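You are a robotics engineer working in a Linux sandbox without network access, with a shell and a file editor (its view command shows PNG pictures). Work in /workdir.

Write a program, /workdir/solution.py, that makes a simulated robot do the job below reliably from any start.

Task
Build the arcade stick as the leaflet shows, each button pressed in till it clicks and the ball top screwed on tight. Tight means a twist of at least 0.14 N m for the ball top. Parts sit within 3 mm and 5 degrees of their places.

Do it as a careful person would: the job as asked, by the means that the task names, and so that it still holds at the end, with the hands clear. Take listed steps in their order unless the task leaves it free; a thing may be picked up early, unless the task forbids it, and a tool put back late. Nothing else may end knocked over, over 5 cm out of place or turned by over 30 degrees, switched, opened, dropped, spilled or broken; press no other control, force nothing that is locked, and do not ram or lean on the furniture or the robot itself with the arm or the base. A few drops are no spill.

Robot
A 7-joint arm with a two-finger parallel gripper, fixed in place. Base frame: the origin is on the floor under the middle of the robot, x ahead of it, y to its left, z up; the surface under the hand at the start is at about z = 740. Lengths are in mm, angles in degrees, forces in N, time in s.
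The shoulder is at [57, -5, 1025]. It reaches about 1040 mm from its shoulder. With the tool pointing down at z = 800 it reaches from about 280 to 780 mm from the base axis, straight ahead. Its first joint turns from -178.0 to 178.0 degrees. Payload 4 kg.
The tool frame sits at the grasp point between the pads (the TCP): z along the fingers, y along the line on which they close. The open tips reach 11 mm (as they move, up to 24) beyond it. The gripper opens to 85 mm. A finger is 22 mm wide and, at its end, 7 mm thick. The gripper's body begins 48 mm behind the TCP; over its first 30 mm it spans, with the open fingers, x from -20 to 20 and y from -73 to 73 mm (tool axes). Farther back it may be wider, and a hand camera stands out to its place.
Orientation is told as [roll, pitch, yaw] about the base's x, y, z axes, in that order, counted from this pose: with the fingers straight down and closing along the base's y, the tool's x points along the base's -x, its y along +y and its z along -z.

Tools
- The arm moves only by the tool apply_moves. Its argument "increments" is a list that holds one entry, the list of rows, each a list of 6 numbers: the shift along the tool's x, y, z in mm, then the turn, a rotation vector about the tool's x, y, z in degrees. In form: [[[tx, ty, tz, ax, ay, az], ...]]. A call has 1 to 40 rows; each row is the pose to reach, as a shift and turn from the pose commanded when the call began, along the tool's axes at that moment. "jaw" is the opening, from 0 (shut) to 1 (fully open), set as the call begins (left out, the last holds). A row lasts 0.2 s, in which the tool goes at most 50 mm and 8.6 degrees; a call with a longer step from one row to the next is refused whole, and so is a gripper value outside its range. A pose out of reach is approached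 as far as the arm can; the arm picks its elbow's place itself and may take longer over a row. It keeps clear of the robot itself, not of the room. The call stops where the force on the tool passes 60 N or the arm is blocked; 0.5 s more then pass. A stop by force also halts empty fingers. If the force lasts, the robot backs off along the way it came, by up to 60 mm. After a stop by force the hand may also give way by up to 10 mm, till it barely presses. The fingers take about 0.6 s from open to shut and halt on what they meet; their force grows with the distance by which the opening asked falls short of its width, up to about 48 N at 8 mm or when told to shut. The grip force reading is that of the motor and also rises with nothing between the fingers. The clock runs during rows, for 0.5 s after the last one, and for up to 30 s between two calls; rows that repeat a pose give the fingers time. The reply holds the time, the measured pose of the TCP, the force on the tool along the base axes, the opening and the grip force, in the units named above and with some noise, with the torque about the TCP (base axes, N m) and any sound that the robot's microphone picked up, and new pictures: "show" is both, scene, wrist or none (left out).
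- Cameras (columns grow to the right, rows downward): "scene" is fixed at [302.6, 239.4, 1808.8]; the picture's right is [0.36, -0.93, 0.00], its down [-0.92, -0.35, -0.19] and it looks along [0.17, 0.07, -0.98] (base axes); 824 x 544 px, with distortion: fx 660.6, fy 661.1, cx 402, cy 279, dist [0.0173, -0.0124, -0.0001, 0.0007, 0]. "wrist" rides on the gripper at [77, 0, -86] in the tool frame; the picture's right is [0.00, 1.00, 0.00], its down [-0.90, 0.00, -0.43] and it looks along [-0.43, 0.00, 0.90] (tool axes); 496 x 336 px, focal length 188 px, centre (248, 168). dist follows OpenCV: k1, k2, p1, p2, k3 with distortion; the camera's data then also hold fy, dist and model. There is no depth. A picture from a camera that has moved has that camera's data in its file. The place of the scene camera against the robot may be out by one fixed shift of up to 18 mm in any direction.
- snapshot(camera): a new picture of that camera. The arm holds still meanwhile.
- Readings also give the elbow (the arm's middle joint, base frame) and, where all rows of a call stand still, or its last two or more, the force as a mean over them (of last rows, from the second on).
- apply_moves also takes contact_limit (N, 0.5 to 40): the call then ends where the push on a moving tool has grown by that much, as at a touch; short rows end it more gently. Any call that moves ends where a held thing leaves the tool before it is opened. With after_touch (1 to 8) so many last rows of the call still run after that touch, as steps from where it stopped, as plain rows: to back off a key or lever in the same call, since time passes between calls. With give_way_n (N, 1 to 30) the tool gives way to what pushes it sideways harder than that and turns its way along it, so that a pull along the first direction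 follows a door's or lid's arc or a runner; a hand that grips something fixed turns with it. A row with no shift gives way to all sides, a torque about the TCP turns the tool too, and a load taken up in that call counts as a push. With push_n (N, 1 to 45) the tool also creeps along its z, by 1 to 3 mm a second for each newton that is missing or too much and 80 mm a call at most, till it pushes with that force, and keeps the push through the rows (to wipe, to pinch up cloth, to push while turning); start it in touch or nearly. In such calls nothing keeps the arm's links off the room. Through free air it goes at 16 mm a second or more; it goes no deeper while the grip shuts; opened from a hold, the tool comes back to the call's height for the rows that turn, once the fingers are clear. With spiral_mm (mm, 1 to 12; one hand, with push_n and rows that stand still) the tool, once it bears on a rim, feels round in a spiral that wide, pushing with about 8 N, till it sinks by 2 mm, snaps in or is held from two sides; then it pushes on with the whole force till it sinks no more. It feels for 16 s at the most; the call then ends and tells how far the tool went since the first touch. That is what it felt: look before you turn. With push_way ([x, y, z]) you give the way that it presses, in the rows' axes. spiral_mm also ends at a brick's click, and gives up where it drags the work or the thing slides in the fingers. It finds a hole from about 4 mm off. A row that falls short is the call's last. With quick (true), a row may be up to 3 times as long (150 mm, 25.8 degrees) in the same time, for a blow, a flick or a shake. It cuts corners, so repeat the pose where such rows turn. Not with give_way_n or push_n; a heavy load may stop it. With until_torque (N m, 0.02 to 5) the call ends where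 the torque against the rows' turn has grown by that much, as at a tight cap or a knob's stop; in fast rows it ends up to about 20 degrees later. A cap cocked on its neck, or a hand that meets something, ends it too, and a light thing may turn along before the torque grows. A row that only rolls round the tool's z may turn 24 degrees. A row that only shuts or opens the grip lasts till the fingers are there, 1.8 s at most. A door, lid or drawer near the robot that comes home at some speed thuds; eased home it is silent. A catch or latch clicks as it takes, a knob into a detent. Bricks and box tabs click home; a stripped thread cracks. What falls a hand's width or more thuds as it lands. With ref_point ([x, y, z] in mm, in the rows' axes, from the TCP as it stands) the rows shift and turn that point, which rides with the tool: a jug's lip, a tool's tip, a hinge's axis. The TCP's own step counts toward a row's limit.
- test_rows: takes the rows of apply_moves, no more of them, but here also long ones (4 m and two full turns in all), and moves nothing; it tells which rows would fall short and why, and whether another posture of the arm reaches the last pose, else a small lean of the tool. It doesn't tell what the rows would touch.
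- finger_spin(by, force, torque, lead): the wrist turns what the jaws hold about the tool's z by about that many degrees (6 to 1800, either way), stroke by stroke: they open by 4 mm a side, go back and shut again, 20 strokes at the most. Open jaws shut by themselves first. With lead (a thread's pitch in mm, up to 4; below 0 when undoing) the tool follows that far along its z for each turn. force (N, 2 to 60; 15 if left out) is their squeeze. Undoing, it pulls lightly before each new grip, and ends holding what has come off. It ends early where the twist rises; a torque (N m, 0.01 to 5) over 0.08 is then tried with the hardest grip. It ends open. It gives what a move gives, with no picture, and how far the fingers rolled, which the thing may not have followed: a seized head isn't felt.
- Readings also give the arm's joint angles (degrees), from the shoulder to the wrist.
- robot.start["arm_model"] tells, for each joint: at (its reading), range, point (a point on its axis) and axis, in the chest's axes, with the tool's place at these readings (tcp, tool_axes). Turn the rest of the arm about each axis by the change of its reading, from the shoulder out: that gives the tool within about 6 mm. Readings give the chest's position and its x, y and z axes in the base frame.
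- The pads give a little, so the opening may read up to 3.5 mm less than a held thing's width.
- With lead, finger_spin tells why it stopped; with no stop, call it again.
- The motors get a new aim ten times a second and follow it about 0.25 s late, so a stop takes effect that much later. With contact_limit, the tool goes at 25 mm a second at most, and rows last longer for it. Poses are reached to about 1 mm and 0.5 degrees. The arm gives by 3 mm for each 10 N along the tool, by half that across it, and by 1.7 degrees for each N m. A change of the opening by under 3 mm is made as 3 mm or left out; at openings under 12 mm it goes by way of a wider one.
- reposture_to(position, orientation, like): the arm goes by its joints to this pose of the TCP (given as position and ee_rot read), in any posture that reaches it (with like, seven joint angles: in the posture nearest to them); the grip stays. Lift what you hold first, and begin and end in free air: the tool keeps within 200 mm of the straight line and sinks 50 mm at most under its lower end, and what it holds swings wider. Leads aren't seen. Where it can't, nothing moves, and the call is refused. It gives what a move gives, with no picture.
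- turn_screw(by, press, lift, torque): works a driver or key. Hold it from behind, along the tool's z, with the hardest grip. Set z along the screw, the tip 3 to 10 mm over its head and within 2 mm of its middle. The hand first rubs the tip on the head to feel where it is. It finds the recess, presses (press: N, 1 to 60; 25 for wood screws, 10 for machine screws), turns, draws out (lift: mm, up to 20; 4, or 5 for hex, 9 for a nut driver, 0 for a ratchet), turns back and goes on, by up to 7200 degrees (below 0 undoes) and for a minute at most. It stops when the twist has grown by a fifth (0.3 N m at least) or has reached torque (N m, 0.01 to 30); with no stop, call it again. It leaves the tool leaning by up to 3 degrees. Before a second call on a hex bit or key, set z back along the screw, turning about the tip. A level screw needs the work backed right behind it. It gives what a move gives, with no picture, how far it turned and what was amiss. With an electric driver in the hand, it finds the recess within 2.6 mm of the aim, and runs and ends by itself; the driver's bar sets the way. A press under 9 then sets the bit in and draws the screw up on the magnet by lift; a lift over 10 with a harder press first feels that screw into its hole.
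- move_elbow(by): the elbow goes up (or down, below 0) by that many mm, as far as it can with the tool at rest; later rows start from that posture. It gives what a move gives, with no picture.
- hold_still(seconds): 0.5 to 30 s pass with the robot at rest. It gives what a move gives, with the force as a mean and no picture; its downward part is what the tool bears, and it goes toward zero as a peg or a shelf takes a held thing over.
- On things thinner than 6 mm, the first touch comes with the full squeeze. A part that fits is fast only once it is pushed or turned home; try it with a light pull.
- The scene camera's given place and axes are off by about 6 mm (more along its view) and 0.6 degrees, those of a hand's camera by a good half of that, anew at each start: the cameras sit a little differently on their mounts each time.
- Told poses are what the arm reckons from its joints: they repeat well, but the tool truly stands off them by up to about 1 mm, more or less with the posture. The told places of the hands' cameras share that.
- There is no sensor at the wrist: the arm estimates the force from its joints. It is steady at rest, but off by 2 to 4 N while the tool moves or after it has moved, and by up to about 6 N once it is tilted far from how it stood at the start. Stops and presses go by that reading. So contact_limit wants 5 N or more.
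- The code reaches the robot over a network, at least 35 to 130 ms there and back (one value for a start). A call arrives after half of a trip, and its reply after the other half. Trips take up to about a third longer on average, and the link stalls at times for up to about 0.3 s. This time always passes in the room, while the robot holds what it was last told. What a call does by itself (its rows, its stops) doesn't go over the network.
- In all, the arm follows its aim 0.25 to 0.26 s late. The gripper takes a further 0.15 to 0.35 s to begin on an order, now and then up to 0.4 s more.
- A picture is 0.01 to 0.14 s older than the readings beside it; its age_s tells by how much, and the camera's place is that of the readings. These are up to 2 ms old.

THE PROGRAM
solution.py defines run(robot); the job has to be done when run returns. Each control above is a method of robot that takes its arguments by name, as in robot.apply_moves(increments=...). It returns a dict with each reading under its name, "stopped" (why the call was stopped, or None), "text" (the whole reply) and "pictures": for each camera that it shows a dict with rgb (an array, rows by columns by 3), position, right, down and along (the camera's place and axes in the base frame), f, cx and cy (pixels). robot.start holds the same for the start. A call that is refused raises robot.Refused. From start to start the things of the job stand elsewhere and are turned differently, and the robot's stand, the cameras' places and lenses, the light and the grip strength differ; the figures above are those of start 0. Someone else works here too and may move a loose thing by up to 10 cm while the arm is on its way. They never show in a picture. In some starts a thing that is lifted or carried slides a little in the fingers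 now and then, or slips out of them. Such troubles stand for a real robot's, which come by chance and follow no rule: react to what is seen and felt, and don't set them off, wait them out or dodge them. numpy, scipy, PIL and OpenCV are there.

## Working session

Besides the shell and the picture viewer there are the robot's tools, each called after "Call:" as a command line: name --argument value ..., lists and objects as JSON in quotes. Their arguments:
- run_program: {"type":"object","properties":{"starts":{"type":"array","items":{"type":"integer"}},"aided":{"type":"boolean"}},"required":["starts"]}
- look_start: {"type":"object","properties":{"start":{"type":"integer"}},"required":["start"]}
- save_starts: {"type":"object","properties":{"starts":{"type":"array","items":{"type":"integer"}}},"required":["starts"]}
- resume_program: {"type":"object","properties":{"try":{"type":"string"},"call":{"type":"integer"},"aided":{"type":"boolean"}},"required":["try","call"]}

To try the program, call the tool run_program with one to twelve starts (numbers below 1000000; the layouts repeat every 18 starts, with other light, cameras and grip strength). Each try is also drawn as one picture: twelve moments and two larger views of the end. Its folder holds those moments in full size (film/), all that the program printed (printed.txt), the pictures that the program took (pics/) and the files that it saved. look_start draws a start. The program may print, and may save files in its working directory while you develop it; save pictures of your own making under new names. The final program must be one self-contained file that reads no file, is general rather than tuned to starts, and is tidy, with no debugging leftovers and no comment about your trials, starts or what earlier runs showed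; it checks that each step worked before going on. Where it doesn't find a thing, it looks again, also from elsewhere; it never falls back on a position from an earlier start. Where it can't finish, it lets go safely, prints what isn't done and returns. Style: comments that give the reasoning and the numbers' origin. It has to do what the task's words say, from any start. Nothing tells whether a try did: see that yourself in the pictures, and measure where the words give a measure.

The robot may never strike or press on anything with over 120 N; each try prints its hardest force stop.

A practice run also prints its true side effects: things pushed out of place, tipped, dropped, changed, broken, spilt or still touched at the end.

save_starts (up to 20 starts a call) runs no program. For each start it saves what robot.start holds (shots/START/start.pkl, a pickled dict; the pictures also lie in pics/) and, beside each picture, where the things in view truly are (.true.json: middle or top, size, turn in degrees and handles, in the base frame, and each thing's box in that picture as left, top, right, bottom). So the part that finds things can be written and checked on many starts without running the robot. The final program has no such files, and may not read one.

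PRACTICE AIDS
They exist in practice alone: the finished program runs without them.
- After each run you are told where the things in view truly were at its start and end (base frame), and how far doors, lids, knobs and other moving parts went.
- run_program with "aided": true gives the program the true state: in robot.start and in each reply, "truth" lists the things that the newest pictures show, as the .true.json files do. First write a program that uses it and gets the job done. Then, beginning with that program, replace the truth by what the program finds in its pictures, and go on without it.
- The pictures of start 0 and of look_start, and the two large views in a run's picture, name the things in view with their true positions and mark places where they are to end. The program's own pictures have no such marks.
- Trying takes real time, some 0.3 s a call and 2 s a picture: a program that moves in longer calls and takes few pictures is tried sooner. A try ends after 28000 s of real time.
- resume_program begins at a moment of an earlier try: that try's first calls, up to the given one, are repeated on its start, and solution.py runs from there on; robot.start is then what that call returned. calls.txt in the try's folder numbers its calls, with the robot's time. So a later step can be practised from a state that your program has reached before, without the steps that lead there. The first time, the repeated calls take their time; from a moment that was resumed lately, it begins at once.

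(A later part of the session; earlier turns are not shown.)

```bash
cd /workdir; ls; wc -l src/*; cat src/a_head.py src/b_see.py
```

```text
dev
pics
py
runs
shots
solution.py
src
start0
  170 src/a_head.py
  473 src/b_see.py
  204 src/c_world.py
  165 src/d_arm.py
  730 src/e_job.py
 1742 total
"""Builds the arcade stick as its leaflet shows.

The case is found by its pattern of holes, and a few views of those holes calibrate the hand
camera. The leaflet gives the colour of each big button. Every part is then looked at from close
by, stood up or brought nearer if need be, gripped, lined up with its place by another picture,
put in and made fast. A step that fails is begun again from a fresh look.

Lengths are in mm, angles in degrees and forces in N. A pose is (position, rotation matrix) in the
base frame. Sizes of things were measured from pictures, grip widths and touches.
"""
from contextlib import suppress
from dataclasses import dataclass, field
from itertools import product

import cv2
import numpy as np
from scipy import ndimage
from scipy.optimize import least_squares, minimize
from scipy.spatial import ConvexHull
from scipy.spatial.transform import Rotation

UP = np.array([0.0, 0.0, 1.0])
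TABLE_GUESS = 740.0     # from the robot's description; the calibration refines it

# The case, in its own frame: origin in the middle of the panel, the stripe on the -y side.
CASE_HALF = np.array([150.0, 100.0])
CASE_HEIGHT = 52.0
# In the leaflet's order: the three small holes, the back row, the front row.
HOLES = np.array([(25, 72, 0), (63, 72, 0), (101, 72, 0),
                  (-12, 4, 0), (25, 18, 0), (63, 18, 0), (101, 12, 0),
                  (-12, -38, 0), (25, -24, 0), (63, -24, 0), (101, -30, 0)], float)
HOLE_RADII = np.array([11.7] * 3 + [14.6] * 8)
SHAFT = np.array([-92.0, -12.0, 0.0])
STUD_TOP = 36.0         # the threaded end of the shaft, over the panel
SLEEVE_TOP = 26.0       # the top of the sleeve on the shaft
FLANGE = 1.6            # the middle of the flange of a button that has clicked in
SEATED_TOP = 7.0        # the top of that button
BALL_SEAT = 44.0        # the middle of the ball over the panel once it is screwed home
PEG_SEAT = 21.0         # the washer on the peg of its wooden block, over the table

# The leaflet is an A3 sheet on a stand. Sheet coordinates: u to the right from the middle of its
# lower edge, v up the sheet.
SHEET_HALF, SHEET_LENGTH, SHEET_LEAN = 210.0, 297.0, 28.0
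PLAN_MIDDLE, PLAN_SCALE = np.array([100.0, 44.5]), 0.343    # its picture "from above"
DARK_PRINTS = ([(49, 10), (152, 10), (152, 79), (49, 79)],
               [(-141, 88), (-43, 69), (-63, 13), (-159, 33)])

# Colours as (log red/green, log blue/green), less the same for the table top. That takes out
# both the brightness and the camera's colour cast.
TINTS = {'red': (1.05, 0.10), 'yellow': (0.10, -1.04), 'green': (-0.86, -0.44),
         'blue': (-0.68, 0.66)}
BEIGE = np.array([0.035, -0.095])       # the table top itself, against grey


@dataclass
class Shape:
    """A part as a stack of rings (radius, height), heights counted from where it is gripped."""
    rings: np.ndarray
    bite: float         # how far the fingertips reach past that place
    area: tuple         # the least and most that it shows from any side, in mm2, with slack
    tilts: tuple        # the tilts of its axis at which it rests

    @property
    def width(self):
        return 2 * self.rings[:, 0].max()

    @property
    def length(self):
        return np.ptp(self.rings[:, 1])

    def points(self, axis, count):
        rims = self.rings[:, :1, None] * circle(count) + self.rings[:, 1:, None] * UP
        return rims.reshape(-1, 3) @ swing(UP, axis).T

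    def rest(self, axis):
        """The height of the gripping place when the part rests with its axis this way."""
        slant = np.hypot(axis[0], axis[1])
        return (self.rings[:, 0] * slant - self.rings[:, 1] * axis[2]).max()


def button_shape(barrel, flange, plunger, area, tilts):
    rings = [(barrel, -19.1), (flange, -FLANGE), (flange, FLANGE), (plunger, SEATED_TOP - FLANGE)]
    return Shape(np.array(rings), 6, area, tilts)


LATITUDES = np.radians(np.linspace(-70.5, 90, 15))      # the ball has a flat round its thread
SHAPES = {colour: button_shape(14.1, 16.5, 12.0, (450, 1400), (0, 84, 180)) for colour in TINTS}
SHAPES.update(
    # The small button can also rest on the rims of its flange and plunger.
    white=button_shape(11.1, 13.5, 9.3, (330, 1000), (0, 84, 138, 180)),
    sleeve=Shape(np.array([(6.35, -20.0), (6.35, 6.0)]), 4, (80, 520), (0, 90)),
    washer=Shape(np.array([(18.2, -1.0), (18.2, 1.0)]), 4, (300, 1400), (0,)),
    ball=Shape(17.5 * np.c_[np.cos(LATITUDES), np.sin(LATITUDES)], 8, (450, 1400), (0, 54, 104)))
BUTTONS = [*TINTS, 'white']
LOOKS = {kind: 'red' if kind == 'ball' else kind for kind in SHAPES}


class Unfinished(Exception):
    """The job can't go on."""


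class Mishap(Exception):
    """This attempt went wrong; the step can be begun again."""


# ---------------------------------------------------------------------------- geometry

def turn(vector):
    return Rotation.from_rotvec(vector, degrees=True).as_matrix()


def turn_vector(matrix):
    return Rotation.from_matrix(matrix).as_rotvec(degrees=True)


def spin(angle):
    c, s = np.cos(np.radians(angle)), np.sin(np.radians(angle))
    return np.array([[c, -s, 0], [s, c, 0], [0, 0, 1.0]])


def norm(vector):
    return np.linalg.norm(vector, axis=-1)


def unit(vector):
    return vector / np.maximum(norm(vector), 1e-9)[..., None]


def angle_between(a, b):
    return np.degrees(np.arctan2(norm(np.cross(a, b)), np.dot(a, b)))


def heading(vector):
    return np.degrees(np.arctan2(vector[1], vector[0]))


def swing(a, b):
    """The shortest turn that takes direction a to direction b."""
    hinge = np.cross(a, b)
    if norm(hinge) < 1e-7:      # in line: any hinge across them will do
        hinge = np.cross(a, (0.6, 0.8, 0))
    return turn(unit(hinge) * angle_between(a, b))


def apart(a, b):
    """Distance as seen from above."""
    return norm((a - b)[..., :2])


def circle(count):
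    angles = np.linspace(0, 2 * np.pi, count, endpoint=False)
    return np.c_[np.cos(angles), np.sin(angles), np.zeros(count)]


def place(frame, points):
    """Points of a level frame (x, y, z, yaw) in the base frame."""
    return np.asarray(points, float) @ spin(frame[3]).T + frame[:3]


def local(frame, points):
    return (np.asarray(points, float) - frame[:3]) @ spin(frame[3])


def on_sheet(leaflet, uv):
    """Sheet coordinates in the base frame. The leaflet's own x points away from its reader."""
    u, v = np.moveaxis(np.asarray(uv, float), -1, 0)
    lean = np.radians(SHEET_LEAN)
    return place(leaflet, np.stack([v * np.sin(lean), -u, v * np.cos(lean)], -1))


# ---------------------------------------------------------------------------- seeing

FINGER_ROW = 185        # the fingers show in the hand picture from this row down


class View:
    """A picture with its camera. The mount is the camera's error: a shift and a turn."""

    def __init__(self, pictures, camera, mount=np.zeros(6)):
        picture = pictures[camera]
        self.rgb = picture['rgb'].astype(np.float32)
        self.size = np.array(self.rgb.shape[1::-1])
        self.finger_row = FINGER_ROW if camera == 'wrist' else self.size[1]
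        self.burnt = (self.rgb.min(-1) - 246) / 200     # above 0 where overexposed to plain white
        left, _, right = np.linalg.svd(np.array([picture[k] for k in ('right', 'down', 'along')]).T)
        self.told = np.array(picture['position'], float), left @ right
        self.focal = np.array([picture['f'], picture.get('fy', picture['f'])])
        self.centre = np.array([picture['cx'], picture['cy']]) - 0.5
        self.barrel = picture.get('dist', [0.0])[0]
        self.remount(mount)
        self.anchored = False       # whether its place has been set right by the edges of the holes
        log = np.log(cv2.GaussianBlur(self.rgb, (0, 0), 0.7) + 4)
        self.tone = np.dstack([log[..., 0] - log[..., 1], log[..., 2] - log[..., 1], log[..., 1]])

    def remount(self, mount):
        origin, axes = self.told
        self.origin, self.axes = origin + axes @ mount[:3], axes @ turn(mount[3:6])

    def pixel(self, points):
        q = (points - self.origin) @ self.axes
        n = q[..., :2] / np.maximum(q[..., 2:], 1e-3)
        return n * (1 + self.barrel * np.minimum(norm(n), 1)[..., None] ** 2) * self.focal + self.centre

    def ray(self, pixels):
        n = (np.asarray(pixels, float) - self.centre) / self.focal
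        n = n / (1 + self.barrel * norm(n)[..., None] ** 2)
        return unit(np.concatenate([n, np.ones_like(n[..., :1])], -1) @ self.axes.T)

    def on_plane(self, pixels, z):
        ray = self.ray(pixels)
        return self.origin + ray * (z - self.origin[2]) / np.minimum(ray[..., 2:], -1e-3)

    def shows(self, pixels):
        return ((pixels > 2) & (pixels < self.size - 3)).all(-1)

    def sample(self, image, points):
        """The image at a 2-D array of base-frame points; NaN outside the picture."""
        return cv2.remap(image, self.pixel(points).astype(np.float32), None, cv2.INTER_LINEAR,
                         borderValue=(np.nan,) * 3)

    def balance(self, tint):
        """Counts colour and brightness from those of the table top."""
        self.tone[..., :2] -= tint
        table = (abs(self.tone[..., :2]) < 0.03).all(-1) & (self.rgb[..., 1] > 70)
        self.tone[..., 2] -= np.median(self.tone[table, 2]) if table.sum() > 500 else np.log(170)
        return self


def table_tint(views, case, likely, within):
    """The commonest colour on the table round the case, as this camera shows it, near a likely one."""
    spots = np.stack([radius * circle(200) for radius in range(190, 420, 8)])
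    spots = place(case, spots - CASE_HEIGHT * UP)
    tone = np.concatenate([view.sample(view.tone, spots).reshape(-1, 3) for view in views])
    tone = tone[(tone[:, 2] > np.log(75)) & (tone[:, 2] < np.log(238))]     # lit, but not burnt out
    steps = np.arange(-within, within + 0.001, 0.005)
    counts = np.histogram2d(*(tone[:, :2] - likely).T, [steps, steps])[0]
    counts = ndimage.gaussian_filter(counts, 2, mode='constant')
    if counts.max() < 1:
        return likely
    return likely + steps[list(np.unravel_index(counts.argmax(), counts.shape))] + 0.0025


def finger_tint(view):
    """The colour of the open fingers' links, which are grey and too dark to be overexposed."""
    return np.median(view.tone[270:325, np.r_[70:140, 356:426], :2], (0, 1))


def likeness(view, look):
    """An image that is above 0 where the picture shows this kind of surface.

    Each bound lies about half-way to the colour next to it, so that 0 falls on the outline.
    """
    a, b, light = np.moveaxis(view.tone, -1, 0)
    if look == 'blue':          # overexposed, it turns cyan
        b = np.where(view.rgb[..., 2] > 248, np.maximum(b, -a), b)
    if look in TINTS:
        tint = np.array(TINTS[look]) / norm(TINTS[look]) ** 2
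        along, across = a * tint[0] + b * tint[1], abs(a * tint[1] - b * tint[0])
        bounds = [along - 0.38, 0.5 * along - across, light + 2.3]
    elif look == 'white':       # (-0.04, 0.11): bluer than the table, less so than the panel
        return np.maximum(np.min([b - 0.055, 0.165 - b, a + 0.085, 0.03 - a, light + 0.5], 0), view.burnt)
    elif look == 'washer':      # black, but with a sheen that can be as light as the table
        black = np.minimum(-0.9 - light, 0.35 - np.hypot(a, b)) / 4
        return np.maximum(np.min([b - 0.04, 0.03 - a, a + 0.2, 0.35 - light], 0), black)
    elif look == 'sleeve':      # black and narrow: judged against what lies round it
        round_it = cv2.morphologyEx(light, cv2.MORPH_CLOSE, np.ones((25, 25), np.uint8))
        bounds = [round_it - light - 0.6, 0.3 - np.hypot(a, b), 4 * (b - a + 0.16)]
    elif look == 'wood':        # (0.09, -0.10)
        bounds = [a - b - 0.1, 0.4 - a + b, a - 0.03, light + 0.7]
    elif look == 'panel':       # (-0.10, 0.19)
        bounds = [b - a - 0.2, 0.5 - b + a, light + 0.8]
    else:                       # the table, shadows included
        bounds = [0.045 - abs(a), 0.055 - abs(b), light + 0.8, -view.burnt]
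    return np.min(bounds, 0)


def patches(mask, least):
    """The pixels (column, row) of each connected patch of at least so many."""
    _, labels, stats, _ = cv2.connectedComponentsWithStats(mask.astype(np.uint8), connectivity=4)
    for label, (x, y, w, h, area) in enumerate(stats):
        if label and area >= least:
            yield np.argwhere(labels[y:y + h, x:x + w] == label)[:, ::-1] + (x, y)


def ring_round(view, pixels):
    """The (rows, columns) of 24 pixels just outside a patch."""
    middle, ways = pixels.mean(0), circle(24)[:, :2]
    rim = cv2.convexHull(pixels.astype(np.int32))[:, 0] - middle
    ring = middle + ways * ((rim @ ways.T).max(0) + 3)[:, None]
    return tuple(np.clip(ring.round().astype(int), 0, view.size - 1).T[::-1])


def at_finger(view, pixels, opening):
    """Whether a patch may be, or touch, a finger. At the tips a mm is 1.39 pixels."""
    if opening is None:
        return False
    aside = abs(pixels[:, 0] - view.centre[0]) > 1.39 * (opening / 2 - 2)
    return (aside & (pixels[:, 1] >= FINGER_ROW)).any()


def find_case(view, z):
    """The rough frame of the case from its holes, empty or with buttons in them, or None."""
    light = view.tone[..., 2]
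    masks = [light < cv2.morphologyEx(light, cv2.MORPH_CLOSE, np.ones((45, 45), np.uint8)) - 0.75]
    masks[0] &= norm(view.tone[..., :2]) < 0.7
    masks += [likeness(view, colour) > 0.15 for colour in TINTS]
    spots = []
    for pixels in (p for mask in masks for p in patches(mask, 25) if len(p) < 2500):
        points = view.on_plane(pixels, z)[:, :2]
        least, most = 4 * np.sqrt(abs(np.linalg.eigvalsh(np.cov(points.T))))
        if least > 14 and most < 42:
            spots.append(points.mean(0) @ [1, 1j])
    # As complex numbers, two spots taken for two holes give the turn by one division.
    spots, holes = np.array(spots), HOLES[:, :2] @ [1, 1j]
    best, gaps = 6.3, None      # most of the eleven holes have to agree
    for p, q, (i, j) in product(spots, spots, ((3, 6), (7, 10), (0, 2), (4, 6), (8, 10), (0, 8), (2, 10))):
        factor = (q - p) / (holes[j] - holes[i])
        if abs(abs(factor) - 1) < 0.07:
            gap = abs((p + factor * (holes - holes[i]))[:, None] - spots)
            score = np.maximum(1 - (gap.min(1) / 6) ** 2, 0).sum()
            if score > best:
                best, gaps = score, gap
    if gaps is None:
        return None
    met = gaps.min(1) < 6
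    holes, spots = holes[met], spots[gaps.argmin(1)[met]]
    factor = np.exp(1j * np.angle(np.vdot(holes - holes.mean(), spots - spots.mean())))
    middle = spots.mean() - factor * holes.mean()
    return np.array([middle.real, middle.imag, z, np.degrees(np.angle(factor))])


def panel_marks(empty):
    """Points on the edges of the empty holes and the print, with normals from dark to light."""
< truncated lines 349-356 >
    normals.append([(0, 1, 0)] * 29)
    return np.concatenate(points), np.concatenate(normals)


def find_edges(view, points, normals, span):
    """Where the picture gets lighter along each normal: pixels, their normals, and which hold."""
    pixels = view.pixel(points)
    along = unit(view.pixel(points + 0.1 * np.cross(UP, normals)) - pixels)
    across = np.c_[along[:, 1], -along[:, 0]]
    across *= np.sign(((view.pixel(points + 0.1 * normals) - pixels) * across).sum(1))[:, None]
    steps = np.arange(-span, span + 0.1, 0.25)
    lines = (pixels[:, None] + steps[:, None] * across[:, None]).astype(np.float32)
    # Blue is the channel in which the orange stripe is as dark as the holes.
    profiles = cv2.remap(view.rgb[..., 2], lines, None, cv2.INTER_CUBIC, borderMode=cv2.BORDER_REPLICATE)
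    slopes = 4 * ndimage.gaussian_filter1d(profiles, 2, axis=1, order=1, mode='nearest')
    peak = slopes[:, 1:-1].argmax(1) + 1
    before, top, after = (slopes[np.arange(len(peak)), peak + k] for k in (-1, 0, 1))
    between = 0.5 * (before - after) / np.minimum(before - 2 * top + after, -1e-6)
    return pixels + (steps[peak] + between / 4)[:, None] * across, across, (top > 8) & (abs(between) < 0.6)


def over_fingers(view, pixels, holding):
    """Which pixels of a picture neither the fingers nor a held part can cover."""
    beside = abs(pixels[:, 0] - view.centre[0]) > 32
    return view.shows(pixels) & (pixels[:, 1] < view.finger_row - 20 * (holding & ~beside))


def calibrate(views, cases, empty):
    """A camera's mount, the case's frame and the misfit in pixels, from views of the empty holes."""
    points, normals = (marks[:24 * len(empty)] for marks in panel_marks(empty))
    guess = np.r_[np.zeros(6), cases[0], 0.0]       # the last number: how much blur widens a hole

    def misses(x):
        # The given error of the mount keeps what the views can't tell from drifting.
        found = [x[:3] / 6, x[3:6] / 0.6, [(x[8] - cases[0][2]) / 5]]
        for view, (pixels, across, good) in zip(views, edges):
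            view.remount(x[:6])
            model = view.pixel(place(x[6:10], points + x[10] * normals))
            found.append(((model - pixels) * across).sum(1)[good])
        return np.concatenate(found)

    frames = cases
    for span in (4, 3, 2, 2):
        edges = []
        for view, frame in zip(views, frames):
            view.remount(guess[:6])
            rims = place(frame, points)
            pixels, across, good = find_edges(view, rims, normals @ spin(frame[3]).T, span)
            edges.append((pixels, across, good & over_fingers(view, view.pixel(rims), False)))
        guess = least_squares(misses, guess, loss='soft_l1', f_scale=0.3).x
        frames = [guess[6:10]] * len(views)
    return guess[:6], guess[6:10], np.median(abs(misses(guess)))


def anchor(view, case, empty):
    """Moves a scene view so that it has the case at this frame, if it shows the case."""
    seen = find_case(view, case[2])
    if seen is None or apart(seen[:3], case[:3]) > 40:
        return
    if len(empty) > 6:      # the holes' edges also tell the turn and the distance
        _, seen, misfit = calibrate([view], [seen], empty)
        view.anchored = misfit < 0.3
    view.origin, view.axes = place(case, local(seen, view.origin)), spin(case[3] - seen[3]) @ view.axes


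def dazzled(view, part):
    """Whether the ground round a white part is so overexposed that its outline is lost."""
    ground = part.at + np.array([radius * circle(24) for radius in (24, 30)])
    return part.look == 'white' and (view.sample(view.burnt, ground) > -0.03).mean() > 0.15


def track_case(view, case, empty, spot, holding):
    """The frame of the case, refined by the marks near a spot on it; None if they don't fit."""
    points, normals = panel_marks(empty)
    weights = 60 / (60 + apart(points, spot))
    guess = np.zeros(4)     # a shift, a turn about the spot, and how much blur widens the dark

    def frame(x):
        yaw = case[3] + x[2]
        return np.r_[place(case, spot) + (x[0], x[1], 0) - spin(yaw) @ spot, yaw]

    def marks(x):
        return place(frame(x), points + x[3] * normals)

    def misses(x):
        return ((view.pixel(marks(x)) - pixels) * across).sum(1)

    for span in (5, 3, 2):
        seen = over_fingers(view, view.pixel(marks(guess)), holding)
        pixels, across, good = find_edges(view, marks(guess), normals @ spin(frame(guess)[3]).T, span)
        good &= seen
        guess = least_squares(lambda x: np.r_[(misses(x) * weights)[good], x / (10, 10, 2, 1)], guess,
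                              loss='cauchy', f_scale=0.1 * span).x
    fitting = good & (abs(misses(guess)) < 0.8)
    near = seen & (apart(points, spot) < 40)
    # The marks at the spot itself have to fit, not only the like ones beside it.
    if fitting[near].sum() < max(10, 0.55 * near.sum()) or fitting.sum() < 0.5 * seen.sum():
        return None
    return frame(guess)


def sheet_template():
    """Sheet coordinates over the leaflet's lowest row of pictures, and 1 where that is dark."""
    grid = np.dstack(np.meshgrid(np.arange(-200, 201, 4.0), np.arange(2, 95, 4.0)))
    depth = [[max(cv2.pointPolygonTest(np.float32(shape), tuple(p), True) for shape in DARK_PRINTS)
              for p in row] for row in grid]
    return grid, np.clip(0.5 + np.float32(depth) / 4, 0, 1)


def find_leaflet(view, case, guess=None):
    """The leaflet's frame and how well it fits (up to 1), by its two dark pictures."""
    grid, dark = sheet_template()
    shade = cv2.GaussianBlur(-view.rgb.min(-1), (0, 0), 0.7)
    if guess is None:
        # It stands on the table behind the case, facing the robot more or less.
        best = -1
        strip = np.dstack(np.meshgrid(np.arange(-600, 601, 4.0), grid[:, 0, 1]))
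        for yaw, behind in product(azimuth(case) + np.arange(-48, 49, 4), range(90, 500, 8)):
            frame = np.r_[place(np.r_[case[:3], yaw], (behind, 0, -CASE_HEIGHT)), yaw]
            seen = np.nan_to_num(view.sample(shade, on_sheet(frame, strip)), nan=-128)
            scores = cv2.matchTemplate(seen, dark, cv2.TM_CCOEFF_NORMED)[0]
            if scores.max() > best:
                best, guess = scores.max(), np.r_[on_sheet(frame, (4 * scores.argmax() - 400, 0)), yaw]

    def misfit(x):
        seen = view.sample(shade, on_sheet(guess + (x[0], x[1], 0, x[2] / 3), grid))
        shown = np.isfinite(seen)
        return -np.corrcoef(seen[shown], dark[shown])[0, 1] if dark[shown].sum() > 300 else 1.0

    fit = minimize(misfit, np.zeros(3), method='Nelder-Mead',
                   options={'initial_simplex': np.r_[np.zeros((1, 3)), 8 * np.eye(3)], 'xatol': 0.1})
    return guess + (fit.x[0], fit.x[1], 0, fit.x[2] / 3), -fit.fun


def read_colours(view, leaflet):
    """The colours of the eight big buttons in the picture "from above"; None if unclear."""
    dots = PLAN_MIDDLE + PLAN_SCALE * HOLES[3:, None, :2] + 2 * circle(8)[:, :2]
    scores = [np.median(view.sample(likeness(view, colour), on_sheet(leaflet, dots)), 1) for colour in TINTS]
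    colours = [list(TINTS)[i] for i in np.argmax(scores, 0)]
    clear = np.max(scores, 0).min() > -0.1 and all(colours.count(colour) == 2 for colour in TINTS)
    return colours if clear else None


@dataclass(eq=False)
class Part:
    """A loose part. Its place is that of the spot where it is gripped."""
    look: str
    at: np.ndarray
    floor: float                    # the height of what it rests on
    outlines: list                  # (camera place, rays along its outline) for each view
    kind: str = None                # known once its shape has been fitted
    axis: np.ndarray = field(default_factory=UP.copy)
    propped: bool = False           # whether it may lean on something or sit in a hole
    on_peg: bool = False

    @property
    def shape(self):
        return SHAPES[self.kind or self.look]

    @property
    def on_head(self):
        return self.kind in BUTTONS and self.axis[2] < -0.5

    def handle(self, axes):
        """Where along its axis a hand turned this way takes it, and its width there."""
        if self.kind != 'ball' and abs(self.axis @ axes[:, 1]) > 0.9:       # end to end
            return self.shape.rings[0, 1] + self.shape.length / 2, self.shape.length
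        if self.on_head:        # by the end of the barrel
            return -14.0, 2 * self.shape.rings[0, 0]
        return 0.0, self.shape.width

    def span(self, axes):
        """How much room it takes between the fingers of a hand turned this way."""
        return max(self.handle(axes)[1], self.shape.width)

    @property
    def flat(self):
        return self.at[2] - self.floor < 4 and self.kind == 'washer' and not self.on_peg

    @property
    def seen_from(self):
        return norm(self.outlines[-1][0] - self.at)


def trace(view, image, pixels):
    """Rays along the outline of a patch, to a quarter of a pixel."""
    low, high = np.maximum(pixels.min(0) - 3, 0), pixels.max(0) + 4
    piece = image[low[1]:high[1], low[0]:high[0]].astype(np.float32)
    own = np.zeros(piece.shape, bool)
    own[tuple((pixels - low).T[::-1])] = True
    piece = np.where(own, abs(piece), -abs(piece))
    fine = np.argwhere(cv2.resize(piece, None, fx=4, fy=4) > 0)[:, ::-1]
    return view.ray(low + (cv2.convexHull(fine.astype(np.int32))[:, 0] - 1.5) / 4)


def outline_misses(part, shape, at, axis, widening):
    """How far the shape's outline passes the seen ones: a row of 32 directions for each view."""
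    points = shape.points(axis, 36) + at
    if axis[2] > 0.5:       # what has sunk into a hole doesn't show
        points += np.maximum(part.floor - points[:, 2:], 0) * axis / axis[2]
    found = []
    for origin, rays in part.outlines:
        frame = swing(UP, unit(rays.mean(0)))
        reach = [(q[:, :2] / q[:, 2:] @ circle(32)[:, :2].T).max(0)
                 for q in ((points - origin) @ frame, rays @ frame)]
        found.append((reach[0] - reach[1]) * norm(at - origin) + widening)
    return np.array(found)


def fit_outlines(part, shape, pose, start):
    """Fits pose(x), a place and an axis, to the outlines. Returns the misfit in mm and those."""
    def misses(x):      # the last number is the blur's widening, which has to stay small
        return np.r_[outline_misses(part, shape, *pose(x), x[-1]).ravel(), 3 * x[-1]]

    fit = least_squares(misses, [*start, 0], loss='soft_l1', f_scale=0.4, max_nfev=25)
    return np.sqrt(2 * fit.cost / len(fit.fun)), *pose(fit.x)


def fit_part(part):
    """Sets the part's kind, place and axis to those that explain its outlines best.

    Returns the misfit in mm and by how much the next best explanation is worse.
    """
    fits = []
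    for kind in (k for k in SHAPES if LOOKS[k] == part.look):
        shape = SHAPES[kind]
        for tilt in shape.tilts[:1] if kind == 'ball' else shape.tilts:
            def resting(x):
                axis = spin(x[2]) @ turn((0, tilt, 0)) @ UP
                return np.array([x[0], x[1], part.floor + shape.rest(axis)]), axis

            misfit, at, axis = min((fit_outlines(part, shape, resting, [*part.at[:2], way])
                                    for way in (range(0, 360, 90) if tilt % 180 else [0])), key=lambda f: f[0])
            # Parts mostly stand; lying ones have one more freedom, which flatters them.
            fits.append((misfit + 0.1 * (0 < tilt < 180), kind, at, axis))
    if part.propped and len(part.outlines) > 1 and min(fit[0] for fit in fits) > 0.5:
        for index, (_, kind, at, axis) in enumerate(fits):
            free = fit_outlines(part, SHAPES[kind], lambda x: (x[:3], turn(4 * x[3:6]) @ axis), [*at, 0, 0, 0])
            fits[index] = min(fits[index], (free[0] + 0.15, kind, *free[1:]), key=lambda f: f[0])
    fits.sort(key=lambda f: f[0])
    misfit, part.kind, part.at, part.axis = fits[0]
    rivals = [fit[0] for fit in fits if fit[1] != part.kind or angle_between(fit[3], part.axis) > 25]
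    return misfit, min(rivals, default=np.inf) - misfit


def place_by_cap(view, part):
    """Where a standing button is, by the sides and far edge of its flange: its barrel may not show."""
    cap = view.on_plane(view.pixel(view.origin + 100 * part.outlines[-1][1]), part.at[2] + 1)
    away = unit((part.at - view.origin) * (1, 1, 0))
    side = np.cross(UP, away)
    radius = np.ptp(cap @ side) / 2
    return ((cap @ side).max() - radius) * side + ((cap @ away).max() - radius) * away + part.at[2] * UP


def spoilt_view(part):
    """The number of a view whose outline glare or something behind has spoilt, or None."""
    errors = outline_misses(part, part.shape, part.at, part.axis, 0).std(1)
    return errors.argmax() if errors.max() > max(0.7, 1.8 * errors.min()) else None


def find_thread(view, ball):
    """The direction from the ball's middle to its threaded hole and how clearly it shows."""
    red = cv2.GaussianBlur(view.rgb[..., 0], (0, 0), 0.8)
    size = norm(view.pixel(ball + 6 * view.axes[:, 0]) - view.pixel(ball))     # the hole is 6 mm wide
    disc = cv2.getStructuringElement(cv2.MORPH_ELLIPSE, (2 * int(size) + 1,) * 2)
    darkness = 1 - red / cv2.morphologyEx(red, cv2.MORPH_CLOSE, disc)
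    facing = unit(view.origin - ball)
    slants = np.radians(np.arange(0, 72, 2))[:, None, None]
    ways = (np.sin(slants) * circle(120) + np.cos(slants) * UP) @ swing(UP, facing).T
    seen = np.nan_to_num(view.sample(darkness, ball + 16.5 * ways))
    weights = np.maximum(seen - 0.6 * seen.max(), 0) * np.sin(slants[..., 0] + 0.02)
    way = unit((ways * weights[..., None]).sum((0, 1)))
    return way, seen.max()


def shows_button(view, case, hole, kind):
    """Whether a picture shows this colour right over the hole and not round it."""
    flange = SHAPES[kind].width / 2
    rings = [HOLES[hole] + 3 * UP + radius * circle(24) for radius in (0.7 * flange, flange + 3.5)]
    (inside, outside), (_, burnt) = (view.sample(image, place(case, rings)) > 0
                                     for image in (likeness(view, kind), view.burnt))
    return inside.mean() > 0.8 and (outside & ~burnt).mean() < 0.4


def sleeve_width(view, case):
    """How wide the black on the shaft is, in a slanting view that has the panel behind it."""
    foot = place(case, SHAFT)
    side = unit(np.cross(foot - view.origin, UP))
    across = np.arange(-11, 11.1, 0.5)[:, None] * side
    blue = view.sample(view.rgb[..., 2], foot + np.array([across + z * UP for z in range(19, 24)]))
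    panel = view.sample(view.rgb[..., 2], place(case, [SHAFT + radius * circle(48) for radius in (24, 44)]))
    return 22.5 * (blue < 0.45 * np.nanmedian(panel)).mean()


def washer_share(view, case):
    """How much of the place of the washer's rim looks unlike the panel beside it, even in glare."""
    rings = [SHAFT + 2 * UP + radius * circle(48) for radius in (15, 22)]
    rim, panel = view.sample(view.tone, place(case, rings))
    a, b, light = (rim - panel).T
    return ((abs(light) > 0.12) | (a - b > 0.04)).mean()
```

```bash
cd /workdir; cat src/c_world.py
```

```text
# ---------------------------------------------------------------------------- the table

def box_distance(points, half):
    """Distance to a box that has its top at the origin and goes down without end."""
    beyond = np.concatenate([abs(points[..., :2]) - half, points[..., 2:]], -1)
    return norm(np.maximum(beyond, 0)) + np.minimum(beyond.max(-1), 0)


class World:
    """What has been seen on the table so far."""
    CELLS = np.dstack([*np.mgrid[-900:1100:10, -1000:1000:10], np.zeros((200, 200))])

    def __init__(self, case):
        self.case = case
        self.table = case[2] - CASE_HEIGHT
        self.leaflet = None
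        self.block = None       # the wooden block on whose middle peg the washer lies
        self.parts = []
        self.filled = {}        # hole -> kind of the button in it
        self.wanted = set(LOOKS.values())
        self.dropped = set(TINTS)       # the looks that are also sought on the panel
        self.votes = np.zeros(self.CELLS.shape[:2])     # above 0 where mostly seen as table top
        self.top = np.float32(case[:2] + 200 * circle(8)[:, :2])        # the outline of the top
        self.fence = None       # the sides (normal, offset) of the top and the robot's own place

    @property
    def empty(self):
        return [hole for hole in range(len(HOLES)) if hole not in self.filled]

    def inside(self, point):
        """How far a point lies inside the table top, as far as that has been seen."""
        return cv2.pointPolygonTest(self.top, tuple(point[:2].tolist()), True)

    def floor(self, point):
        """The height of the panel or the table under a point."""
        return self.case[2] if (abs(local(self.case, point)[:2]) < CASE_HALF).all() else self.table

    def expect(self, kind, at, dropped=False):
        """Lists a part that has left the fingers here; any sighting of it will replace that."""
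        if dropped:
            self.dropped.add(LOOKS[kind])
        self.parts.append(Part(LOOKS[kind], at, self.floor(at), [(at + 2000 * UP, None)], kind))

    def forget(self, spot, within):
        self.parts = [part for part in self.parts if apart(part.at, spot) > within]

    def take(self, part):
        """Strikes off a gripped part, with any sightings on the panel that were never confirmed."""
        self.forget(part.at, 18)
        self.parts = [other for other in self.parts if other.floor < self.case[2] - 10
                      or other.kind is not None and other.seen_from < 500]

    def leaflet_distance(self, points):
        if self.leaflet is None:
            return np.full(points.shape[:-1], np.inf)
        x, y, z = np.moveaxis(local(self.leaflet, points), -1, 0)
        c, s = np.cos(np.radians(SHEET_LEAN)), np.sin(np.radians(SHEET_LEAN))
        # The stand is about 200 deep; 8 mm are kept for the error of the fit.
        return np.max([z * s - x * c, abs(y) - SHEET_HALF, z - SHEET_LENGTH * c, x - 200], 0) - 8

    def clearance(self, points, ignoring=()):
        """The least distance from the points to anything that stands on the table, or to it."""
        gaps = [points[:, 2] - self.table, self.leaflet_distance(points),
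                box_distance(local(self.case, points), CASE_HALF)]
        if self.fence is not None:      # the furniture round the table is up to 200 mm higher
            beyond = (points[:, :2] @ self.fence[:, :2].T + self.fence[:, 2]).max(1)
            gaps.append(np.maximum(35 - beyond, points[:, 2] - self.table - 200))
        posts = [(*place(self.case, SHAFT + STUD_TOP * UP), 7)]
        posts += [(*place(self.case, HOLES[hole] + (height + FLANGE) * UP), radius)
                  for hole, kind in self.filled.items() for radius, height in SHAPES[kind].rings[2:]]
        posts += [(*part.at[:2], part.at[2] + part.shape.rest(-part.axis),
                   part.shape.width / 2 + 2 + 8 * norm(part.axis[:2]))
                  for part in self.parts if part not in ignoring]
        if self.block is not None:
            gaps.append(box_distance(local(self.block, points), (90, 30)))
            posts += [(*place(self.block, (x, 0, 13)), 5) for x in (-60, 60)]
        posts = np.array(posts)
        low = points[points[:, 2] < posts[:, 2].max() + 40, None]
        if len(low):
            beside, above = apart(low, posts[:, :3]) - posts[:, 3], low[..., 2] - posts[:, 2]
            gaps.append(np.where((beside > 0) & (above > 0), np.hypot(beside, above), np.maximum(beside, above)))
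        return min(gap.min() for gap in gaps)

    def loose(self, view, look):
        """The likeness of a look, less the fixed things with which a loose part might merge."""
        image = likeness(view, look)
        button = (SHAPES[look].points(UP, 24) + 2 * UP).clip((-99, -99, 0)) * 1.08
        fixed = [place(self.case, HOLES[hole] + button) for hole, kind in self.filled.items() if kind == look]
        if look in ('sleeve', 'washer'):
            fixed.append(place(self.case, SHAFT + np.r_[7.5 * circle(24), 7.5 * circle(24) + STUD_TOP * UP]))
        if look == 'washer' and look in self.dropped:       # its sheen is nearly as blue as the panel
            seen = view.on_plane(np.indices(view.size).T, self.case[2])
            on_panel = (abs(local(self.case, seen)[..., :2]) < CASE_HALF + 2).all(-1)
            image = np.where(on_panel, np.minimum(image, -likeness(view, 'panel')), image).copy(order='C')
        if look == 'white' and self.leaflet is not None:
            for u in np.arange(-SHEET_HALF, SHEET_HALF, 30):        # its foot, piece by piece
                fixed.append(on_sheet(self.leaflet, list(product((u, u + 30), (-3, 50)))))
        for points in fixed:
            if ((points - view.origin) @ view.axes[:, 2]).min() > 20:
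                outline = cv2.convexHull(view.pixel(points).round().astype(np.int32))
                cv2.fillConvexPoly(image, outline, -0.05)
        return image

    def footing(self, view, look, middle, share):
        """What a patch would rest on: the height of that, and how much of it shows round the patch.

        None if it can't be a loose part. The shares are those of each ground round the patch.
        """
        on_panel = local(self.case, view.on_plane(middle, self.case[2] + SHAPES[look].length / 4))
        if (abs(on_panel[:2]) < CASE_HALF).all():
            fixed = [HOLES[hole] for hole, kind in self.filled.items() if kind == look]
            if look in ('sleeve', 'washer'):
                fixed = [*HOLES, SHAFT]
            if look not in self.dropped or any(apart(spot, on_panel) < 13 for spot in fixed):
                return None
            return self.case[2], share['panel'] + share['table'] + (look in TINTS)
        peg = view.on_plane(middle, self.table + PEG_SEAT)
        if look == 'washer' and (share['wood'] > 0.3
                                 or self.block is not None and apart(peg, self.block[:3]) < 25):
            return peg[2], 1
        return self.table, share['table'] + min(share['wood'], 0.25) + 0.3 * (look in TINTS)

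    def sightings(self, view, opening):
        """The loose parts in a picture. The opening is None for the scene camera."""
        grounds = {look: likeness(view, look) > 0 for look in ('table', 'wood', 'panel')}
        grounds['table'] |= view.burnt > -0.05
        for look in sorted(self.wanted):
            image, shape = self.loose(view, look), SHAPES[look]
            mask = ndimage.binary_opening(image > 0, np.ones((3, 3)))
            for pixels in patches(mask, 15):
                if len(pixels) > 8000 or not view.shows(pixels).all() or at_finger(view, pixels, opening):
                    continue
                middle, ring = pixels.mean(0), ring_round(view, pixels)
                share = {ground: where[ring].mean() for ground, where in grounds.items()}
                floor, ground = self.footing(view, look, middle, share) or (self.table, 0)
                on_peg = self.table + 10 < floor < self.case[2] - 10
                hollow = on_peg or not mask[tuple(middle.round().astype(int)[::-1])]
                # The middle of a standing part's outline is about half its height up.
                at = view.on_plane(middle, floor + shape.length / 2)
                scale = norm(at - view.origin) / view.focal[0]
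                area = len(pixels) * scale ** 2 * (view.ray(middle) @ view.axes[:, 2]) ** 3
                if look == 'sleeve':        # shadows and seams are thinner and less black
                    stout = 4 * np.sqrt(abs(np.linalg.eigvalsh(np.cov(pixels.T))[0])) * scale
                    if stout < 10 or np.percentile(view.tone[pixels[:, 1], pixels[:, 0], 2], 20) > -1.0:
                        continue
                if (ground > 0.45 and shape.area[0] < area < shape.area[1]
                        and (look in TINTS or hollow == (look == 'washer'))
                        and 230 < apart(at, SHOULDER) < 980 and apart(at, self.case[:3]) < 700
                        and self.leaflet_distance(np.linspace(view.origin, at, 60)).min() > -8):
                    at[2] = floor + shape.rest(UP)
                    yield Part(look, at, floor, [(view.origin, trace(view, image, pixels))],
                               propped=floor > self.table or share['wood'] > 0.1, on_peg=on_peg)

    def note_furniture(self, view, bare):
        """Updates the outline of the table top and the place of the block."""
        cells = self.CELLS + self.table * UP
        seen = view.sample(bare, cells)
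        steep = apart(cells, view.origin) < 2.2 * (view.origin[2] - self.table)
        self.votes += steep * ((seen > 0) - 0.4 * ((seen < 0) & (view.sample(view.burnt, cells) < -0.05)))
        # Light spots on the floor are small, or don't reach as far as the case.
        pieces = [self.CELLS[p[:, 1], p[:, 0]]
                  for p in patches(ndimage.binary_opening(self.votes > 0, np.ones((3, 3))), 150)]
        pieces = [piece for piece in pieces if apart(piece, self.case[:3]).min() < 260]
        if pieces:
            self.top = cv2.convexHull(np.float32(np.concatenate(pieces)[:, :2]))
            around = np.r_[self.top[:, 0], (SHOULDER + 300 * circle(12))[:, :2]]
            self.fence = ConvexHull(around).equations
        for pixels in patches(likeness(view, 'wood') > 0, 400):
            middle, sides, yaw = cv2.minAreaRect(np.float32(view.on_plane(pixels, self.table + 12)[:, :2]))
            if abs(max(sides) - 183) < 15 and abs(min(sides) - 63) < 15:
                self.block = np.array([*middle, self.table + 12, yaw + 90 * (sides[1] > sides[0])])

    def note(self, view, opening=None):
        """Adds what a picture shows, and returns the parts that it shows."""
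        bare = likeness(view, 'table')
        bare[view.finger_row:] = np.maximum(bare[view.finger_row:], 0)      # the fingers are no evidence
        self.note_furniture(view, bare)
        seen = list(self.sightings(view, opening))
        for part in seen:
            # The scene camera's places are out by up to 30 mm.
            known = [old for old in self.parts if apart(old.at, part.at)
                     < (35 if old.look == part.look and max(old.seen_from, part.seen_from) > 500 else 22)]
            # Of two sightings of one part, the nearer one is kept.
            if not any(old.look == part.look and old.seen_from < part.seen_from for old in known):
                self.parts = [old for old in self.parts if old not in known] + [part]
        if opening is not None:     # a part is gone if a near view shows bare table all round its place
            self.parts = [part for part in self.parts if apart(part.at, view.origin) > 200 or not (
                view.sample(bare, part.at + np.array([5 * circle(8), 12 * circle(8)])) > 0).all()]
        return seen

    def clear_spots(self, part):
        """A few places for setting a part down, well inside the table and the arm's reach, best first."""
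        cells = self.CELLS[abs(apart(self.CELLS, SHOULDER) - 530) < 120][::3] + self.table * UP
        cells = cells[[self.inside(cell) > 65 for cell in cells]]
        others = np.array([p.at for p in self.parts if p is not part] + [place(self.case, SHAFT)])
        room = [apart(cells[:, None], others).min(1) - 18, self.leaflet_distance(cells) - 30,
                box_distance(local(self.case, cells + CASE_HEIGHT * UP), CASE_HALF) - 20]
        if self.block is not None:
            room.append(box_distance(local(self.block, cells), (90, 30)))
        score = np.minimum(np.min(room, 0), 90) - 0.06 * apart(cells, part.at) \
            - 0.1 * abs(apart(cells, SHOULDER) - 530)
        return cells[np.argsort(-score)][:200:40]
```

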